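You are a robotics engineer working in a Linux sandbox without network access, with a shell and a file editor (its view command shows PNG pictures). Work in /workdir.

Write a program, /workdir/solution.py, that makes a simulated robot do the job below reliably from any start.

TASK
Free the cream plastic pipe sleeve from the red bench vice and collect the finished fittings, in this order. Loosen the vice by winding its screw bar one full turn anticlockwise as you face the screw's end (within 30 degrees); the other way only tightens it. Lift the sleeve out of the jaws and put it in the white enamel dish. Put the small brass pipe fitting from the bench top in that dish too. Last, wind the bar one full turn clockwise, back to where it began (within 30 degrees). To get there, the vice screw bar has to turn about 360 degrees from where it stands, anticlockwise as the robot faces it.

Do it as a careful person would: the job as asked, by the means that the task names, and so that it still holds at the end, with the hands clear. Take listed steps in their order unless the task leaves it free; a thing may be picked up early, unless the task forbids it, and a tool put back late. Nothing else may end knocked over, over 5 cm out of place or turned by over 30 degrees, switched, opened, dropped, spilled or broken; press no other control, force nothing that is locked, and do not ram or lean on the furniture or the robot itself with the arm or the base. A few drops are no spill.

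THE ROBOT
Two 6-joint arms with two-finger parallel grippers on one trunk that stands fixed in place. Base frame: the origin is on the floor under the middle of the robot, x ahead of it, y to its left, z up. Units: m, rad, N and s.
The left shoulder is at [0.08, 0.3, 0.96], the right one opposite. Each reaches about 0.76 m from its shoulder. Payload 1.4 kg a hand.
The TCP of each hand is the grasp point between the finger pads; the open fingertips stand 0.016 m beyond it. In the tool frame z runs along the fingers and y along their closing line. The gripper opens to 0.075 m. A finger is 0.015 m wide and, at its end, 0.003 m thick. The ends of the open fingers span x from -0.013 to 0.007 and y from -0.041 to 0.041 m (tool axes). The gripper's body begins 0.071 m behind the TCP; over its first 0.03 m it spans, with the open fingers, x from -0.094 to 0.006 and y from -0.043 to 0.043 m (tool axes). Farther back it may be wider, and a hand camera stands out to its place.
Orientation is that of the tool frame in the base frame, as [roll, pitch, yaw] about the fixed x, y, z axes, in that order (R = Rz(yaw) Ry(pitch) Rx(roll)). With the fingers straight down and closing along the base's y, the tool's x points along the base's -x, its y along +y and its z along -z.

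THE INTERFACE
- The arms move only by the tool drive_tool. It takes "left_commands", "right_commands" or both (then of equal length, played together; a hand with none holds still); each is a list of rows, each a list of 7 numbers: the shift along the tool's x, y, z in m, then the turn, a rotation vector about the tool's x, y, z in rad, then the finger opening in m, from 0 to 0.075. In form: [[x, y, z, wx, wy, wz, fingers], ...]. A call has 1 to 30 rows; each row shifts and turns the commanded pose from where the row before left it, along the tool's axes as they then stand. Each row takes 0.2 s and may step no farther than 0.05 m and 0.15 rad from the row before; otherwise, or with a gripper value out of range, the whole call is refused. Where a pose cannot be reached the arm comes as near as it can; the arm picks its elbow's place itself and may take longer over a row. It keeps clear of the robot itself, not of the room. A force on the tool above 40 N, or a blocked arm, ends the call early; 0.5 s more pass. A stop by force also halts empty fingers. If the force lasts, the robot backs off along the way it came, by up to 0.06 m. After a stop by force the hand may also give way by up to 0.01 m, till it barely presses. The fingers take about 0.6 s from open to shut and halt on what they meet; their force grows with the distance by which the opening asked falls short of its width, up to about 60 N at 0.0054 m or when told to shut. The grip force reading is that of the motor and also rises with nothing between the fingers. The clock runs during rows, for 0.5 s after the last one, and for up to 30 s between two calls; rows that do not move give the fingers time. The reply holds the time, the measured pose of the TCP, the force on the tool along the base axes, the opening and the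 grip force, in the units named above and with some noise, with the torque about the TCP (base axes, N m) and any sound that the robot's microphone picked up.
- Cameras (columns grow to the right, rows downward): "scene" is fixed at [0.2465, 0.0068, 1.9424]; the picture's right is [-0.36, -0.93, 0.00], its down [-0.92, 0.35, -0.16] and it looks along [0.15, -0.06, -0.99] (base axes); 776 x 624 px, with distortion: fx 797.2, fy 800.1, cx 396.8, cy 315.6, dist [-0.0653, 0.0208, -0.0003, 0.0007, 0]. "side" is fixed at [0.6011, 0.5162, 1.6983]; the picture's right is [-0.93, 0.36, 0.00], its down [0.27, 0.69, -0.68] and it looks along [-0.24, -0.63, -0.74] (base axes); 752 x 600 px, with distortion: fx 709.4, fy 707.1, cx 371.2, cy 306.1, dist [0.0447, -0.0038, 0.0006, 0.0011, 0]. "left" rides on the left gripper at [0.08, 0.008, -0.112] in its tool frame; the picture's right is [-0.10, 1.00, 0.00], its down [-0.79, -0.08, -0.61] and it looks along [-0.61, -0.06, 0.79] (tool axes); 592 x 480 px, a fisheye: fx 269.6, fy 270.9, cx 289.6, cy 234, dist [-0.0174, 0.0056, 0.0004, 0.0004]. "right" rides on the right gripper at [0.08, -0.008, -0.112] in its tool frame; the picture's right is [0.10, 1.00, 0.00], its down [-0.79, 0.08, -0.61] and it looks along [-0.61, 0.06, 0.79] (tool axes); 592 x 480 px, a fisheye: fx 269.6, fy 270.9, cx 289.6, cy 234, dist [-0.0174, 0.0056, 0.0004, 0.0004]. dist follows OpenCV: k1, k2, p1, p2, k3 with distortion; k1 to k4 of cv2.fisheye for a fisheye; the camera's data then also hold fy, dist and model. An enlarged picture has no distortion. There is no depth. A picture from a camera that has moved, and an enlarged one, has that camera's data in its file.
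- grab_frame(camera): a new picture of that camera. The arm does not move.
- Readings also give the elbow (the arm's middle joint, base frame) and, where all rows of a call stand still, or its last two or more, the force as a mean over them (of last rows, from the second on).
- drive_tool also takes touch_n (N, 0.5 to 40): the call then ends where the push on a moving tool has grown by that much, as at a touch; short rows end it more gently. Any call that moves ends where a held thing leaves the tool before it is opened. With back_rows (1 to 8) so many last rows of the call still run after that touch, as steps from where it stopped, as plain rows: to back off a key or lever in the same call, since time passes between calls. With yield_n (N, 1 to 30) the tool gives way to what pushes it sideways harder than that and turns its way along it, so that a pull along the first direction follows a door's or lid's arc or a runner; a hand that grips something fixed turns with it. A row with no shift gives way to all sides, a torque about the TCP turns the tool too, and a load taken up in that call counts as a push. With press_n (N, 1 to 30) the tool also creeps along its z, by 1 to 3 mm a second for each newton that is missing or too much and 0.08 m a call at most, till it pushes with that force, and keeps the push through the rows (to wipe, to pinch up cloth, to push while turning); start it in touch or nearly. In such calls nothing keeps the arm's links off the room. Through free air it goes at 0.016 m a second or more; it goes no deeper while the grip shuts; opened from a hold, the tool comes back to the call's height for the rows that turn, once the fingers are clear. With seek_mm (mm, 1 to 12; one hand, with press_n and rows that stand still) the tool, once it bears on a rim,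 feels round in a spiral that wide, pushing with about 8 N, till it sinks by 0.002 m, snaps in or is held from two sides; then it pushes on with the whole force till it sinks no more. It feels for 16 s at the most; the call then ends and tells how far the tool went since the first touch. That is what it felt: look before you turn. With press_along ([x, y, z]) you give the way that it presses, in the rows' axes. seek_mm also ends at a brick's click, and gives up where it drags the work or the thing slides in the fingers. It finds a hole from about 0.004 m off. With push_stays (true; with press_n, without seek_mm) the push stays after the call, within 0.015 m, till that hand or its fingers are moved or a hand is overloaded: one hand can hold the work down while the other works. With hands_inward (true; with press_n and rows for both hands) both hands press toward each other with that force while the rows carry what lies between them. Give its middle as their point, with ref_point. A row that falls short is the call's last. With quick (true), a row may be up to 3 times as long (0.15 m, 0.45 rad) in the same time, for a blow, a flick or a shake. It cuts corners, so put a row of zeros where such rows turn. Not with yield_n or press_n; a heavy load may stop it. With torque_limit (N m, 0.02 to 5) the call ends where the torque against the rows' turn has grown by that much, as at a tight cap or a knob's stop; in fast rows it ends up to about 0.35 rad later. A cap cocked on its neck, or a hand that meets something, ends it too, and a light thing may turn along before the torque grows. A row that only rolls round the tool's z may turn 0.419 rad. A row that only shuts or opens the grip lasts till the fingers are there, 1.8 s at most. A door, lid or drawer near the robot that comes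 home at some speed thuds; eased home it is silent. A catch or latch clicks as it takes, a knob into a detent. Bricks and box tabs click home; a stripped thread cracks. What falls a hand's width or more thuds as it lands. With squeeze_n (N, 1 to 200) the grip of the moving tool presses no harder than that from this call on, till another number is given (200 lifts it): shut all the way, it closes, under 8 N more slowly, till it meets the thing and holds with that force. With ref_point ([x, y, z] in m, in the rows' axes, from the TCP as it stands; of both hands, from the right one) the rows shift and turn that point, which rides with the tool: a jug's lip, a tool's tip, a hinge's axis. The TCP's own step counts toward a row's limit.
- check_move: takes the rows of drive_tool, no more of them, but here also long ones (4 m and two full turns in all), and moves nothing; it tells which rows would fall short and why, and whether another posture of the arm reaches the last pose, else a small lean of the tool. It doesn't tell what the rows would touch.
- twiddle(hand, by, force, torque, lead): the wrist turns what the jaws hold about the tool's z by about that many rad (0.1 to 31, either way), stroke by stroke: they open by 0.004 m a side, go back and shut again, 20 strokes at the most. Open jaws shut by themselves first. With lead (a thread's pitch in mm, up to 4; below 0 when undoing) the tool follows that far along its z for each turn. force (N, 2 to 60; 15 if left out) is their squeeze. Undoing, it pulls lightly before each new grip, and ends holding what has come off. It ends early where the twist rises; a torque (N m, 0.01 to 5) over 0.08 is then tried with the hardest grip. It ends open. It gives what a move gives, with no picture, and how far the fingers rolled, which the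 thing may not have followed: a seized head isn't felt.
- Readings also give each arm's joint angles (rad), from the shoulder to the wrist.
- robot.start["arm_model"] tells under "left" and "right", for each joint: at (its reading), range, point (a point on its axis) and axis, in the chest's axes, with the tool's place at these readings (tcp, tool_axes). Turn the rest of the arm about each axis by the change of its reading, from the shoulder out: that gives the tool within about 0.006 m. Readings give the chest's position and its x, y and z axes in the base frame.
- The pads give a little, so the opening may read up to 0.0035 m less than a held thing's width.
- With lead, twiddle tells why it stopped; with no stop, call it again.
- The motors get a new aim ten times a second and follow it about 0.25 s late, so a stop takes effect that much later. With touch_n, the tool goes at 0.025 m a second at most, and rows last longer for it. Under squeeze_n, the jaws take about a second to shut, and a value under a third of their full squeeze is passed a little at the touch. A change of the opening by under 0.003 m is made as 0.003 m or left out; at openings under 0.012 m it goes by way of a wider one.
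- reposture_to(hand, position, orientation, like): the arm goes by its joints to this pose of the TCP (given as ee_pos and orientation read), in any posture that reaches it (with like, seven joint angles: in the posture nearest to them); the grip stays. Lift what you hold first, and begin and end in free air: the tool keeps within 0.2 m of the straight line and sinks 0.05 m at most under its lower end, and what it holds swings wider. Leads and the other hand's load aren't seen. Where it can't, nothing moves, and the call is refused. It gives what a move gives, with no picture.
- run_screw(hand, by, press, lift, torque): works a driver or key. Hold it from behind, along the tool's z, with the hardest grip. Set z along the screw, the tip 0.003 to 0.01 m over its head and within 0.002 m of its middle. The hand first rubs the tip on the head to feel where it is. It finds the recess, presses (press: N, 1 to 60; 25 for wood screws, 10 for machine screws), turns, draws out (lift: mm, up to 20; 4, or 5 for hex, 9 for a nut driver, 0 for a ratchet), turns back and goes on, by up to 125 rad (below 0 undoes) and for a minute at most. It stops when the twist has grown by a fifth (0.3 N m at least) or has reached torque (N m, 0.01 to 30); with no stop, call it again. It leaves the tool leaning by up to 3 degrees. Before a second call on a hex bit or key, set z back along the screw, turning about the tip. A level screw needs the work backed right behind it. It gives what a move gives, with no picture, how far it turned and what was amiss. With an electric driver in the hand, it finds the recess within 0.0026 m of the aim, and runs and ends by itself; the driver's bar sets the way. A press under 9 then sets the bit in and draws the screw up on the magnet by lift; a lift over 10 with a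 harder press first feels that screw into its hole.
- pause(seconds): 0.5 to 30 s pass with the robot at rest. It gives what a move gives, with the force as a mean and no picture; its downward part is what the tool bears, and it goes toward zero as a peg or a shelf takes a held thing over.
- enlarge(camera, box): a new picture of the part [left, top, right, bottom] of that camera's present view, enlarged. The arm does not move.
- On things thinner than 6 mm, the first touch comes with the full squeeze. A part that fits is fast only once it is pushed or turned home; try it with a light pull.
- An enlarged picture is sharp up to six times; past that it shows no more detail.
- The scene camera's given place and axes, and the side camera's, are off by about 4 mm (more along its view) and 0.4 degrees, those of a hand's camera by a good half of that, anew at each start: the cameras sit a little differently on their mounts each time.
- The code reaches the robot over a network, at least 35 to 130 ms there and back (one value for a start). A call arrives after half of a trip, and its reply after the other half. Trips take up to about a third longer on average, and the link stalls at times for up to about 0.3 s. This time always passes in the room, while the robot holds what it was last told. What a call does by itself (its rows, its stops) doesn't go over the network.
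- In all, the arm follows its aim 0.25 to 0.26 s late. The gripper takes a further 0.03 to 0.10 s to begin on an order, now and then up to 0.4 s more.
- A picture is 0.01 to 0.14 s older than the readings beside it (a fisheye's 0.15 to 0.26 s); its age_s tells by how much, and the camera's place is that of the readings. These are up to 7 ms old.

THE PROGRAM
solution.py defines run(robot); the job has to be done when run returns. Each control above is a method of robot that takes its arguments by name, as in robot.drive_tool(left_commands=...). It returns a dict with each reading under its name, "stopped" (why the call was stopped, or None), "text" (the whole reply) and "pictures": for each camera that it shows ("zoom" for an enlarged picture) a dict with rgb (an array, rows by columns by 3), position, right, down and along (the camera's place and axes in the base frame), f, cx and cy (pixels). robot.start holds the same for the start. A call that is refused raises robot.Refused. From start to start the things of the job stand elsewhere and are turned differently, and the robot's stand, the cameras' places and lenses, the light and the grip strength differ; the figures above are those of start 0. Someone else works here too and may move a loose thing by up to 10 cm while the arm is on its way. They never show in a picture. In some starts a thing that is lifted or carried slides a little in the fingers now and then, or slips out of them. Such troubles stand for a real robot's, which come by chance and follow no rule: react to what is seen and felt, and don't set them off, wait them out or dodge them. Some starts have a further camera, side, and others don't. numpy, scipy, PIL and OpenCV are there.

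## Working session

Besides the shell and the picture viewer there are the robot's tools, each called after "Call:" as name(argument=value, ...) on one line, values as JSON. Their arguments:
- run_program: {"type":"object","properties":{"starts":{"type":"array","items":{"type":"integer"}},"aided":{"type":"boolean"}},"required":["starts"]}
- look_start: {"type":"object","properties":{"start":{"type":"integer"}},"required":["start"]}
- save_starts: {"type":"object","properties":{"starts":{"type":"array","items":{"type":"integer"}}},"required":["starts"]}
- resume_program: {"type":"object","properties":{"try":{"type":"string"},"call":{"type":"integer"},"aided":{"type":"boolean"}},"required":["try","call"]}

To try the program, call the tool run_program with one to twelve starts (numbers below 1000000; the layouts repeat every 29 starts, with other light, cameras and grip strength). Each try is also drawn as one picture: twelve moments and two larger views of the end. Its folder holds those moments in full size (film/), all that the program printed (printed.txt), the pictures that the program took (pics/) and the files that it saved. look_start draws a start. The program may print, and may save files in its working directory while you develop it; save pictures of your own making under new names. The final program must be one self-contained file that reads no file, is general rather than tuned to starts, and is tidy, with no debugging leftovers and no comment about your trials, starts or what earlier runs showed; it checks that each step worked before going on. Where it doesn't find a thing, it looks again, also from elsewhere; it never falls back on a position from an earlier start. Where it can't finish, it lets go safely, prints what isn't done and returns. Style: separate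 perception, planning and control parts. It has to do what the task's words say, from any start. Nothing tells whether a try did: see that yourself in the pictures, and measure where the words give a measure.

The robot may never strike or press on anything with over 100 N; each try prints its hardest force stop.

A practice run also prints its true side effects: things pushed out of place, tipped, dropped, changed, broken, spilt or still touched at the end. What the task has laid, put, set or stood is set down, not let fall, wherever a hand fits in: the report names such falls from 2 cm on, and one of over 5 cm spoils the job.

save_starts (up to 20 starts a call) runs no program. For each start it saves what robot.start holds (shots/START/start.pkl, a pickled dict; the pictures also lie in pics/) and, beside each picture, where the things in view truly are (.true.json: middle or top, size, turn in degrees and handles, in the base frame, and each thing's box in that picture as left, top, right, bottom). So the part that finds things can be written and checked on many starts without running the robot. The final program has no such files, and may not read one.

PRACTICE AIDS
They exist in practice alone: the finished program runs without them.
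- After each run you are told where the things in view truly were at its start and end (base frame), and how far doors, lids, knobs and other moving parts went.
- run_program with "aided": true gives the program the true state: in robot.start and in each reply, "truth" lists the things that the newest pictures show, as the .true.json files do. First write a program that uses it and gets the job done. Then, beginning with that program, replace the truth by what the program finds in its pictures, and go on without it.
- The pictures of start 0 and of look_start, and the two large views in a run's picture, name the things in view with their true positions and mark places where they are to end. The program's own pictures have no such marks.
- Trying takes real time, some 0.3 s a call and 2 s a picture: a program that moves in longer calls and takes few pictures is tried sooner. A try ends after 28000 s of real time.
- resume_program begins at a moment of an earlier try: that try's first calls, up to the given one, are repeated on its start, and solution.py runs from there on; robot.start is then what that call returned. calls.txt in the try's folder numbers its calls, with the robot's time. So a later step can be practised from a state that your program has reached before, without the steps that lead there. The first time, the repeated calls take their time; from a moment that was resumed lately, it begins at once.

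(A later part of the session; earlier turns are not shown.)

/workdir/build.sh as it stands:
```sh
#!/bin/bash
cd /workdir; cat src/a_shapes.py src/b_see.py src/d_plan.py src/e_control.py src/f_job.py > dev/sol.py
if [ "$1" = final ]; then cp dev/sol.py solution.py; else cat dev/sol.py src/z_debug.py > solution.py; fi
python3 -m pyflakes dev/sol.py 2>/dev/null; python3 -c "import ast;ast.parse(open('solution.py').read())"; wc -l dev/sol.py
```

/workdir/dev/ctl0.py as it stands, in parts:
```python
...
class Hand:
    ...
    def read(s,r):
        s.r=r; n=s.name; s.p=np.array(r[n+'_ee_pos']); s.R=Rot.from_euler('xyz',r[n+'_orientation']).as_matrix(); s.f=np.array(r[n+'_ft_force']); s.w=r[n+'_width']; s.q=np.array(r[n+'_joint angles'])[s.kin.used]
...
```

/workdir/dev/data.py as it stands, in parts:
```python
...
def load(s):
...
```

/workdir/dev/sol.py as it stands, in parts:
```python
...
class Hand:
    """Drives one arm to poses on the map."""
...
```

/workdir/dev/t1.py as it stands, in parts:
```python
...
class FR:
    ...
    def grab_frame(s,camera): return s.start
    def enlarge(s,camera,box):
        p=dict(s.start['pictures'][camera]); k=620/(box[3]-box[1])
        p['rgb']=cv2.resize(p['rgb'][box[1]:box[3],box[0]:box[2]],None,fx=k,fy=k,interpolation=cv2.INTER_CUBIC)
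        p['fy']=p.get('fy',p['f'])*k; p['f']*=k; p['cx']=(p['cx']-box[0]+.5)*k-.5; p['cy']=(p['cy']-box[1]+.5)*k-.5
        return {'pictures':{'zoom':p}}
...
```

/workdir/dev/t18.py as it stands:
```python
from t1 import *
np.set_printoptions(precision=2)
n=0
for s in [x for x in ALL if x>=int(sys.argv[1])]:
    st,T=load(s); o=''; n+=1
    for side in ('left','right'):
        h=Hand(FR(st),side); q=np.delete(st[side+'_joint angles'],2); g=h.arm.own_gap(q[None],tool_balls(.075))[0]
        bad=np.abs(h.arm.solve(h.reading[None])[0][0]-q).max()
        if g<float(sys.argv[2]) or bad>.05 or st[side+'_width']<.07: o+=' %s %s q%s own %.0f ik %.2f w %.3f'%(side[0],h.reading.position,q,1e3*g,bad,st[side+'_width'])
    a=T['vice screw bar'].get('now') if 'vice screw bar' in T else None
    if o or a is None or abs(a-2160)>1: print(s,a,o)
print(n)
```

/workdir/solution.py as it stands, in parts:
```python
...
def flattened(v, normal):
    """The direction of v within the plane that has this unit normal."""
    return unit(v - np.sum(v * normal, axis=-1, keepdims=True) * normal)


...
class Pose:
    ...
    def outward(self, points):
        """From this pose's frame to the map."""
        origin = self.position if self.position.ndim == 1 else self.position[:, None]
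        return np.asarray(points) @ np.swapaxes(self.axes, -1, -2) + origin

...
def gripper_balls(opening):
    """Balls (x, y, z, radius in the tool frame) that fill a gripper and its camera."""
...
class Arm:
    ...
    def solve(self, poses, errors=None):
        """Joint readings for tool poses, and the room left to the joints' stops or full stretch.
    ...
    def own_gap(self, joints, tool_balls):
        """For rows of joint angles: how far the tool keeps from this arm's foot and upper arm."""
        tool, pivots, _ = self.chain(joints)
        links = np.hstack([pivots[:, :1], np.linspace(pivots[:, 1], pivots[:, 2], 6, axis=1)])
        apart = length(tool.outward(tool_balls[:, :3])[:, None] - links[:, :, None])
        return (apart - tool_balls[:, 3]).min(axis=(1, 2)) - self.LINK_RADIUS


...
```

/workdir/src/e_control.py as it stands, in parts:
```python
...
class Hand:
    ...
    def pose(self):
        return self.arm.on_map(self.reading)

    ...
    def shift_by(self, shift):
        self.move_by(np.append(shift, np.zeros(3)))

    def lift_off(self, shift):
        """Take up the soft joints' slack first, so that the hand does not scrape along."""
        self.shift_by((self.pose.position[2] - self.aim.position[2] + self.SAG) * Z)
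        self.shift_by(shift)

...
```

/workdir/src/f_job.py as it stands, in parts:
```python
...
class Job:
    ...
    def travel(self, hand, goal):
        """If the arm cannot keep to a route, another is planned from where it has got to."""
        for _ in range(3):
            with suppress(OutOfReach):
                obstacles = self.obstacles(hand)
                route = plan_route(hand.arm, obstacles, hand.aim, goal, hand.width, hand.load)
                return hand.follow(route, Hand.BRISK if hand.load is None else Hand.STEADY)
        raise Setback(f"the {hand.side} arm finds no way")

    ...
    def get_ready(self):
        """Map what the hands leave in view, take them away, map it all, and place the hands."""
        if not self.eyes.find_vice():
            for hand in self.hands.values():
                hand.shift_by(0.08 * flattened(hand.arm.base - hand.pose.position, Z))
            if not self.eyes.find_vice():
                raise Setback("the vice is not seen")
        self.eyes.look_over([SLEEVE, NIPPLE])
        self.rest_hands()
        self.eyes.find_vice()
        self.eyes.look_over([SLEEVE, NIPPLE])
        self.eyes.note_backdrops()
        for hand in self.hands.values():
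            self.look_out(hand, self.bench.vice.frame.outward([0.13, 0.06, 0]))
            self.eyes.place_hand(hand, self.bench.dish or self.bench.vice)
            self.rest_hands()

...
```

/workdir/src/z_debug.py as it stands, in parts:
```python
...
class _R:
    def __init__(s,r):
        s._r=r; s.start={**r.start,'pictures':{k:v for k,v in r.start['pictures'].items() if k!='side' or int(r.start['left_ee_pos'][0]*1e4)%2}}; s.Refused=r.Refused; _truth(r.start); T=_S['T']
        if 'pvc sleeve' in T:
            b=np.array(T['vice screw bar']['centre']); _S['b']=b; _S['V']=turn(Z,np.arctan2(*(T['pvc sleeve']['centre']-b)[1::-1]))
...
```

Call:
save_starts(starts=[4020,4049,4078,4107,4136,4165,4194,4223,4252,4281,4310,4339,4368,4397,4426,4455,4484,4513,4542,4571])

```text
shots/4020: start.pkl, pics/000_scene.true.json, pics/000_right.true.json, pics/000_left.true.json, pics/000_side.true.json
shots/4049: start.pkl, pics/000_scene.true.json, pics/000_right.true.json, pics/000_left.true.json, pics/000_side.true.json
shots/4078: start.pkl, pics/000_scene.true.json, pics/000_right.true.json, pics/000_left.true.json, pics/000_side.true.json
shots/4107: start.pkl, pics/000_scene.true.json, pics/000_right.true.json, pics/000_left.true.json, pics/000_side.true.json
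shots/4136: start.pkl, pics/000_scene.true.json, pics/000_right.true.json, pics/000_left.true.json, pics/000_side.true.json
shots/4165: start.pkl, pics/000_scene.true.json, pics/000_right.true.json, pics/000_left.true.json, pics/000_side.true.json
start 4194: the simulator could not run this start; take another
shots/4223: start.pkl, pics/000_scene.true.json, pics/000_right.true.json, pics/000_left.true.json, pics/000_side.true.json
shots/4252: start.pkl, pics/000_scene.true.json, pics/000_right.true.json, pics/000_left.true.json, pics/000_side.true.json
shots/4281: start.pkl, pics/000_scene.true.json, pics/000_right.true.json, pics/000_left.true.json, pics/000_side.true.json
shots/4310: start.pkl, pics/000_scene.true.json, pics/000_right.true.json, pics/000_left.true.json, pics/000_side.true.json
shots/4339: start.pkl, pics/000_scene.true.json, pics/000_right.true.json, pics/000_left.true.json, pics/000_side.true.json
shots/4368: start.pkl, pics/000_scene.true.json, pics/000_right.true.json, pics/000_left.true.json, pics/000_side.true.json
shots/4397: start.pkl, pics/000_scene.true.json, pics/000_right.true.json, pics/000_left.true.json, pics/000_side.true.json
shots/4426: start.pkl, pics/000_scene.true.json, pics/000_right.true.json, pics/000_left.true.json, pics/000_side.true.json
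shots/4455: start.pkl, pics/000_scene.true.json, pics/000_right.true.json, pics/000_left.true.json, pics/000_side.true.json
shots/4484: start.pkl, pics/000_scene.true.json, pics/000_right.true.json, pics/000_left.true.json, pics/000_side.true.json
shots/4513: start.pkl, pics/000_scene.true.json, pics/000_right.true.json, pics/000_left.true.json, pics/000_side.true.json
shots/4542: start.pkl, pics/000_scene.true.json, pics/000_right.true.json, pics/000_left.true.json, pics/000_side.true.json
shots/4571: start.pkl, pics/000_scene.true.json, pics/000_right.true.json, pics/000_left.true.json, pics/000_side.true.json
```

```bash
cd /workdir/dev && python3 -c "print(3063%29,2048%29,4020%29,3048%29)"; python3 t18.py 4000 0.05
```

```text
18 18 18 3
39
```

```bash
cd /workdir/dev && cat > t19.py <<'EOF'
from t1 import *
np.set_printoptions(precision=2)
R=[]
for s in ALL:
    try: st,T=load(s)
    except Exception: continue
    for side in ('left','right'):
        h=Hand(FR(st),side); q=np.delete(st[side+'_joint angles'],2); R.append([*h.reading.position*[1,1 if side=='left' else -1,1],*q])
        if h.reading.axes[2,2]>-.99 or abs(h.reading.position[2]-.885)>.3: print(s,side,h.reading.position,q)
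print(np.percentile(R,[0,2,50,98,100],axis=0))
EOF
python3 t19.py
```

```text
3063 left [0.24 0.31 0.87] [-0.01 -0.91  2.86  0.5   1.57 -0.26]
[[ 0.16  0.24  0.87 -1.02 -0.91  1.53  0.5   1.56 -1.02]
 [ 0.24  0.25  0.88 -0.63  0.02  1.58  0.93  1.56 -0.63]
 [ 0.4   0.3   0.89 -0.    0.46  1.63  1.04  1.58 -0.01]
 [ 0.4   0.46  1.03  0.19  0.48  2.07  1.53  1.58  0.19]
 [ 0.41  0.58  1.03  0.2   0.49  2.86  1.53  1.59  0.19]]
```

```bash
cd /workdir && python3 - <<'EOF'
p='src/e_control.py'; s=open(p).read()
s=s.replace('''    def lift_off(self, shift):''','''    def unfold(self):
        """If the hand all but touches its own arm, take it straight outward."""
        joints, _ = self.arm.solve(self.pose[None])
        if self.arm.own_gap(joints, gripper_balls(self.width))[0] < 0.015:
            self.shift_by(0.05 * flattened(self.pose.position - self.arm.base, Z))

    def lift_off(self, shift):''')
open(p,'w').write(s)
p='src/f_job.py'; s=open(p).read()
s=s.replace('''            with suppress(OutOfReach):
                obstacles = self.obstacles(hand)
''','''            with suppress(OutOfReach):
                hand.unfold()
                obstacles = self.obstacles(hand)
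''')
s=s.replace('''                hand.shift_by(0.08 * flattened(hand.arm.base - hand.pose.position, Z))
''','''                with suppress(OutOfReach):
                    hand.shift_by(0.08 * flattened(hand.arm.base - hand.pose.position, Z))
''')
open(p,'w').write(s)
EOF
./build.sh; sed -i "s/ if k!='side' or int(r.start\['left_ee_pos'\]\[0\]\*1e4)%2//" solution.py; grep -c "k!='side'" solution.py
```

```text
1880 dev/sol.py
0
```

Call:
run_program(starts=[3063,3066], aided=true)

```text
start 3063: the program ran to its end; ended at 260 s after 131 calls; force stops 0; side effects: none; picture: runs/057_start3063/film.png
truly, at the start (base frame, m): vice screw bar middle [0.392, -0.183, 0.95], turned to 2152.5 degrees (shut 0.0, open 200.0); pvc sleeve middle [0.484, -0.18, 1.04], turned 2.0 degrees; enamel dish middle [0.548, 0.018, 0.922], turned -4.0 degrees; brass nipple middle [0.533, 0.344, 0.917], turned 98.0 degrees; vice jaw middle [0.467, -0.181, 0.974], slid to 0.0359 (shut 0.0, open 0.08); compressor switch middle [0.605, -0.5, 0.715], turned to -0.0 degrees (shut 0.0, open 44.0); compressor relief valve middle [0.608, -0.561, 0.706], slid to -0.0 (shut 0.0, open 0.003); pipe coupling middle [0.556, 0.497, 0.922], turned 2.0 degrees; pipe coupling middle [0.557, 0.555, 0.922], turned 2.0 degrees; light bulb middle [0.628, 0.195, 0.957], turned 2.0 degrees; pipe coupling middle [0.56, 0.611, 0.922], turned 2.0 degrees; tape measure middle [0.677, 0.257, 0.775], turned 2.0 degrees
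truly, at the end (base frame, m): vice screw bar middle [0.392, -0.183, 0.95], turned to 2156.2 degrees (shut 0.0, open 200.0); pvc sleeve middle [0.564, 0.01, 0.925], turned 48.0 degrees; enamel dish middle [0.548, 0.018, 0.922], turned -4.0 degrees; brass nipple middle [0.522, 0.04, 0.921], turned 51.0 degrees; vice jaw middle [0.467, -0.181, 0.974], slid to 0.0359 (shut 0.0, open 0.08); pipe coupling middle [0.556, 0.497, 0.922], turned 2.0 degrees; light bulb middle [0.628, 0.195, 0.957], turned 2.0 degrees; pipe coupling middle [0.557, 0.555, 0.922], turned 2.0 degrees
truly, parts that move: vice screw bar turns from 0 (shut) to 200 (open) degrees: 2152.5 at the start, 2152.5 to 2510.2 on the way, 2156.2 at the end; vice jaw slides from 0 (shut) to 80 (open) mm: 35.9 at the start, 35.9 to 41.8 on the way, 35.9 at the end; compressor switch turns from 0 (shut) to 44 (open) degrees: -0 at the start, -0 to -0 on the way, -0 at the end; compressor relief valve slides from 0 (shut) to 3 (open) mm: -0 at the start, -0 to -0 on the way, -0 at the end; pliers drawer slides from 0 (shut) to 300 (open) mm: 0 at the start, 0 to 0 on the way, 0 at the end; bench grinder switch turns from -7 (shut) to 7 (open) degrees: -7 at the start, -7 to -7 on the way, -7 at the end; pipe welder switch turns from 0 (shut) to 44 (open) degrees: -0 at the start, -0 to -0 on the way, -0 at the end; lamp tester button slides from 0 (shut) to 3 (open) mm: -0 at the start, -0 to -0 on the way, -0 at the end

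start 3066: the program ran to its end; ended at 256 s after 130 calls; force stops 0; side effects: none; picture: runs/057_start3066/film.png
truly, at the start (base frame, m): vice screw bar middle [0.384, -0.162, 0.939], turned to 2160.0 degrees (shut 0.0, open 200.0); pvc sleeve middle [0.475, -0.153, 1.029], turned 5.0 degrees; enamel dish middle [0.566, 0.038, 0.911], turned 108.0 degrees; brass nipple middle [0.468, 0.297, 0.906], turned 46.0 degrees; vice jaw middle [0.458, -0.155, 0.963], slid to 0.036 (shut 0.0, open 0.08); pipe coupling middle [0.506, 0.527, 0.911], turned 6.0 degrees; compressor switch middle [0.615, -0.466, 0.704], turned to -0.0 degrees (shut 0.0, open 44.0); compressor relief valve middle [0.621, -0.526, 0.695], slid to -0.0 (shut 0.0, open 0.003); pipe coupling middle [0.504, 0.585, 0.911], turned 6.0 degrees; water pump pliers middle [0.632, 0.414, 0.739], turned 6.0 degrees; pliers drawer middle [0.639, 0.415, 0.745], slid to 0.0 (shut 0.0, open 0.3); pliers middle [0.623, 0.506, 0.738], turned 6.0 degrees; pipe coupling middle [0.504, 0.641, 0.911], turned 6.0 degrees; light bulb middle [0.697, 0.24, 0.946], turned 6.0 degrees
truly, at the end (base frame, m): vice screw bar middle [0.384, -0.162, 0.939], turned to 2158.1 degrees (shut 0.0, open 200.0); pvc sleeve middle [0.563, 0.023, 0.919], turned 5.0 degrees; enamel dish middle [0.566, 0.038, 0.911], turned 108.0 degrees; brass nipple middle [0.568, 0.055, 0.91], turned 14.0 degrees; vice jaw middle [0.458, -0.155, 0.963], slid to 0.036 (shut 0.0, open 0.08); pipe coupling middle [0.506, 0.527, 0.911], turned 6.0 degrees; pipe coupling middle [0.504, 0.585, 0.911], turned 6.0 degrees
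truly, parts that move: vice screw bar turns from 0 (shut) to 200 (open) degrees: 2160 at the start, 2158.1 to 2515.5 on the way, 2158.1 at the end; vice jaw slides from 0 (shut) to 80 (open) mm: 36 at the start, 36 to 41.9 on the way, 36 at the end; compressor switch turns from 0 (shut) to 44 (open) degrees: -0 at the start, -0 to -0 on the way, -0 at the end; compressor relief valve slides from 0 (shut) to 3 (open) mm: -0 at the start, -0 to -0 on the way, -0 at the end; pliers drawer slides from 0 (shut) to 300 (open) mm: 0 at the start, 0 to 0 on the way, 0 at the end; bench grinder switch turns from -7 (shut) to 7 (open) degrees: -7 at the start, -7 to -7 on the way, -7 at the end; bench grinder wheels turns from 0 (shut) to 180 (open) degrees: 0 at the start, 0 to 0 on the way, 0 at the end; lamp tester button slides from 0 (shut) to 3 (open) mm: -0 at the start, -0 to -0 on the way, -0 at the end
```

```bash
cd /workdir && sed -n 3,6p runs/057_start3063/log.txt | sed -E 's/ +/ /g' | cut -c1-150; grep -E "SETBACK|TEXT|NOPLACE" runs/057_*/log.txt | cut -c1-200; sed -n 72,135p runs/052_start3066/calls.txt | sed 's/ s drive_tool/d/; s/ s grab_frame/G/; s/ s enlarge/E/' | tr '\n' ';'; echo; ls runs/052_start3066/pics | grep png | tr '\n' ' '; cat mont.py
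```

```text
 8.3 #6 send r 18 at [-131.6 -111.6 148.8] err [ 0.3 -0.7 -1.7] [ 0.1 0.2 -0.1] f [ 0.9 2.1 -2.5] w 0.0751
 10.9 #7 send l 10 at [-84.6 503. -78.5] err [-4.8 0.5 -3.9] [0. 0.7 0.2] f [-1.4 -1.1 -1.5] w 0.0751
 14.7 #8 send l 13 at [-109.6 490.3 148.2] err [ 1.5 1.5 -2.3] [ 0.3 0.3 -0.3] f [ 0.9 3.8 -1. ] w 0.0751
 14.7 #10 VICE True [ 387.9 -184.6 948.9] [-4.1 -1.6 -1.1]
72 136.0d;73 138.8d;74 144.1d;75 144.2G;76 144.3E;77 144.9E;78 145.5G;79 145.6E;80 146.2E;81 156.1d;82 160.1d;83 160.2G;84 162.8d;85 162.8G;86 164.9d;87 166.4d;88 168.0d;89 169.6d;90 171.7d;91 173.9d;92 176.6d;93 183.6d;94 183.7G;95 185.9d;96 187.5d;97 189.1d;98 190.6d;99 192.9d;100 194.5d;101 196.2d;102 203.2d;103 205.3d;104 207.1d;105 208.6d;106 209.6d;107 211.1d;108 213.9d;109 218.1d;110 218.1G;111 218.4E;112 219.0E;113 226.7d;114 230.8d;115 230.9G;116 233.1d;117 233.1G;118 235.1d;119 236.7d;120 238.2d;121 239.8d;122 241.8d;123 243.7d;124 246.5d;125 253.3d;126 253.3G;127 255.6d;128 257.1d;129 258.7d;130 259.6d;131 261.2d;132 263.9d;133 268.8d;134 268.8G;135 268.9E;
000_left.png 000_right.png 000_scene.png 000_side.png 001_scene.png 002_zoom.png 003_scene.png 004_zoom.png 005_zoom.png 009_scene.png 010_zoom.png 011_scene.png 012_zoom.png 013_zoom.png 014_scene.png 015_side.png 017_right.png 021_left.png 027_right.png 040_right.png 046_right.png 057_right.png 060_scene.png 061_zoom.png 062_zoom.png 066_right.png 069_right.png 078_right.png 093_scene.png 094_zoom.png 095_zoom.png 096_scene.png 097_zoom.png 098_zoom.png 102_left.png 104_left.png 116_left.png 135_scene.png 136_zoom.png 137_zoom.png 141_left.png 143_left.png 153_left.png 162_scene.png 163_zoom.png 164_zoom.png 168_right.png 177_right.png 182_right.png 195_right.png import pickle,numpy as np,cv2
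for k in range(4):
    ims=[]
    for s in range(k*9,k*9+9):
        st=pickle.load(open(f'shots/{s}/start.pkl','rb'))
        im=cv2.resize(st['pictures']['scene']['rgb'][:,:,::-1],(620,500),interpolation=cv2.INTER_AREA)
        cv2.putText(im,str(s),(10,30),0,1,(0,255,255),2); ims.append(im)
    cv2.imwrite(f'v/m{k}.jpg',np.vstack([np.hstack(ims[i*3:i*3+3]) for i in range(3)]))
```

```bash
cd /workdir && cat > solution.py <<'EOF'
import numpy as np, cv2
def run(robot):
    print(' | '.join(l for l in robot.start['text'].split('\n') if not l.startswith(('right','chest')))[:600])
    ims=[]
    for c in ('scene','side'):
        r=robot.grab_frame(camera=c); p=r['pictures'][c]
        print([(t['name'],t['centre'],t.get('tilt')) for t in r.get('truth',[]) if t['name'] in ('brass nipple','pvc sleeve','enamel dish')])
        d=np.array([0.566,0.05,0.93])-p['position']; z=d@p['along']; u=p['cx']+p['f']*(d@p['right'])/z; v=p['cy']+p['f']*(d@p['down'])/z
        ims.append(cv2.resize(robot.enlarge(camera=c,box=[int(u-90),int(v-75),int(u+90),int(v+75)])['pictures']['zoom']['rgb'],(480,400)))
    ims.append(cv2.resize(robot.grab_frame(camera='left')['pictures']['left']['rgb'][90:390,110:470],(480,400)))
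    cv2.imwrite('look.jpg',np.hstack(ims)[:,:,::-1])
EOF
```

```text
(no output)
```

Call:
resume_program(try="052_start3066", call=98, aided=true)

```text
start 3066: the program ran to its end; ended at 191 s after 5 calls; force stops 0; side effects: brass nipple is still touched; picture: runs/058_start3066/film.png
truly, at the start (base frame, m): vice screw bar middle [0.384, -0.162, 0.939], turned to 2160.0 degrees (shut 0.0, open 200.0); pvc sleeve middle [0.475, -0.153, 1.029], turned 5.0 degrees; enamel dish middle [0.566, 0.038, 0.911], turned 108.0 degrees; brass nipple middle [0.468, 0.297, 0.906], turned 46.0 degrees; vice jaw middle [0.458, -0.155, 0.963], slid to 0.036 (shut 0.0, open 0.08); pipe coupling middle [0.506, 0.527, 0.911], turned 6.0 degrees; compressor switch middle [0.615, -0.466, 0.704], turned to -0.0 degrees (shut 0.0, open 44.0); compressor relief valve middle [0.621, -0.526, 0.695], slid to -0.0 (shut 0.0, open 0.003); pipe coupling middle [0.504, 0.585, 0.911], turned 6.0 degrees; water pump pliers middle [0.632, 0.414, 0.739], turned 6.0 degrees; pliers drawer middle [0.639, 0.415, 0.745], slid to 0.0 (shut 0.0, open 0.3); pliers middle [0.623, 0.506, 0.738], turned 6.0 degrees; pipe coupling middle [0.504, 0.641, 0.911], turned 6.0 degrees; light bulb middle [0.697, 0.24, 0.946], turned 6.0 degrees
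truly, at the end (base frame, m): vice screw bar middle [0.378, -0.163, 0.939], turned to 2523.4 degrees (shut 0.0, open 200.0); pvc sleeve middle [0.567, 0.037, 0.923], turned -9.0 degrees; enamel dish middle [0.566, 0.038, 0.911], turned 108.0 degrees; brass nipple middle [0.581, 0.039, 0.953], turned 10.0 degrees; blown light bulb middle [0.75, 0.155, 0.946], turned 6.0 degrees; light bulb middle [0.697, 0.24, 0.946], turned 6.0 degrees; vice jaw middle [0.452, -0.155, 0.963], slid to 0.0421 (shut 0.0, open 0.08); light bulb middle [0.786, 0.249, 0.946], turned 6.0 degrees; bench grinder switch middle [0.911, -0.051, 0.921], turned to -7.0 degrees (shut -7.0, open 7.0); bench grinder wheels middle [0.987, -0.043, 1.018], turned to 0.0 degrees (shut 0.0, open 180.0); water pump pliers middle [0.632, 0.414, 0.739], turned 6.0 degrees; pliers drawer middle [0.639, 0.415, 0.745], slid to 0.0 (shut 0.0, open 0.3)
truly, parts that move: vice screw bar turns from 0 (shut) to 200 (open) degrees: 2160 at the start, 2160 to 2523.4 on the way, 2523.4 at the end; vice jaw slides from 0 (shut) to 80 (open) mm: 36 at the start, 36 to 42.1 on the way, 42.1 at the end; compressor switch turns from 0 (shut) to 44 (open) degrees: -0 at the start, -0 to -0 on the way, -0 at the end; compressor relief valve slides from 0 (shut) to 3 (open) mm: -0 at the start, -0 to -0 on the way, -0 at the end; pliers drawer slides from 0 (shut) to 300 (open) mm: 0 at the start, 0 to 0 on the way, 0 at the end; bench grinder switch turns from -7 (shut) to 7 (open) degrees: -7 at the start, -7 to -7 on the way, -7 at the end; bench grinder wheels turns from 0 (shut) to 180 (open) degrees: 0 at the start, 0 to 0 on the way, 0 at the end; pipe welder switch turns from 0 (shut) to 44 (open) degrees: -0 at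 the start, -0 to -0 on the way, -0 at the end
clock: 190.6 | left_ee_pos: [0.5849, 0.0378, 0.9613] | left_orientation: [-2.793, 0.625, -2.843] | left_ft_force: [-3.9, 2.4, 2.8] | left_torque: [-0.01, -0.06, -0.02] | left_width: 0.0253 | left_finger_force: 30.2 | left_joint angles: [0.457, 0.799, 0.0, 0.906, 0.742, 1.7, 0.595] | left_elbow: [0.2481, 0.2071, 1.1441] | left joints allow a turn about the tool's z of: [2.618, -1.396]
[('pvc sleeve', [0.567, 0.037, 0.923], 16), ('enamel dish', [0.566, 0.038, 0.911], 0), ('brass nipple', [0.581, 0.039, 0.953], 35)]
[('pvc sleeve', [0.567, 0.037, 0.923], 16), ('enamel dish', [0.566, 0.038, 0.911], 0), ('brass nipple', [0.581, 0.039, 0.953], 35)]
```

View /workdir/runs/058_start3066/look.jpg

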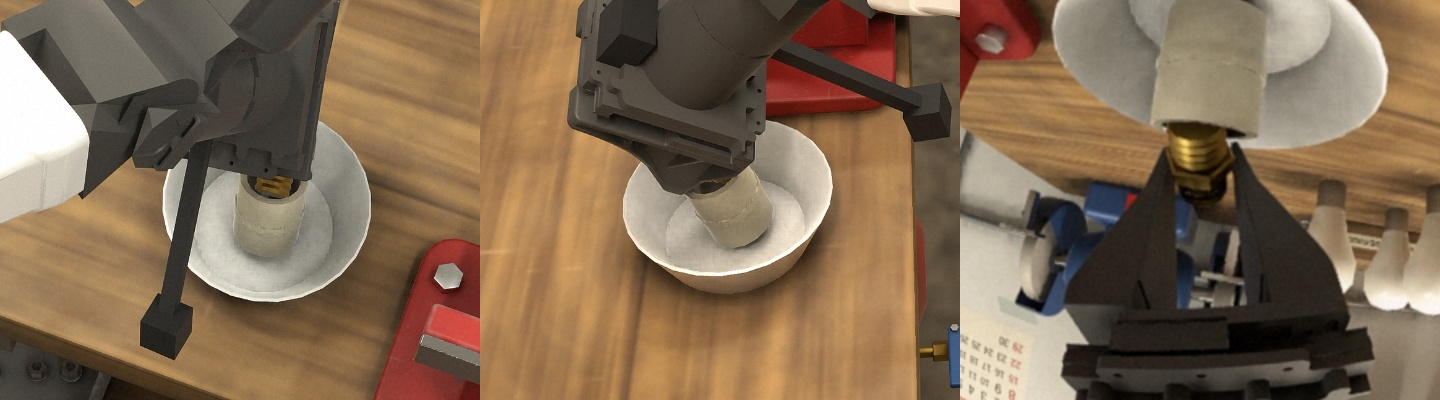

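```bash
cd /workdir && ./build.sh final
```

```text
1880 dev/sol.py
```

```bash
cd /workdir && cp solution.py dev/final_v5.py && cmp solution.py dev/sol.py && awk 'length>100' solution.py | wc -l && grep -nE "open\(|pickle|truth|imwrite|_log|start [0-9]" solution.py
```

```text
0
```

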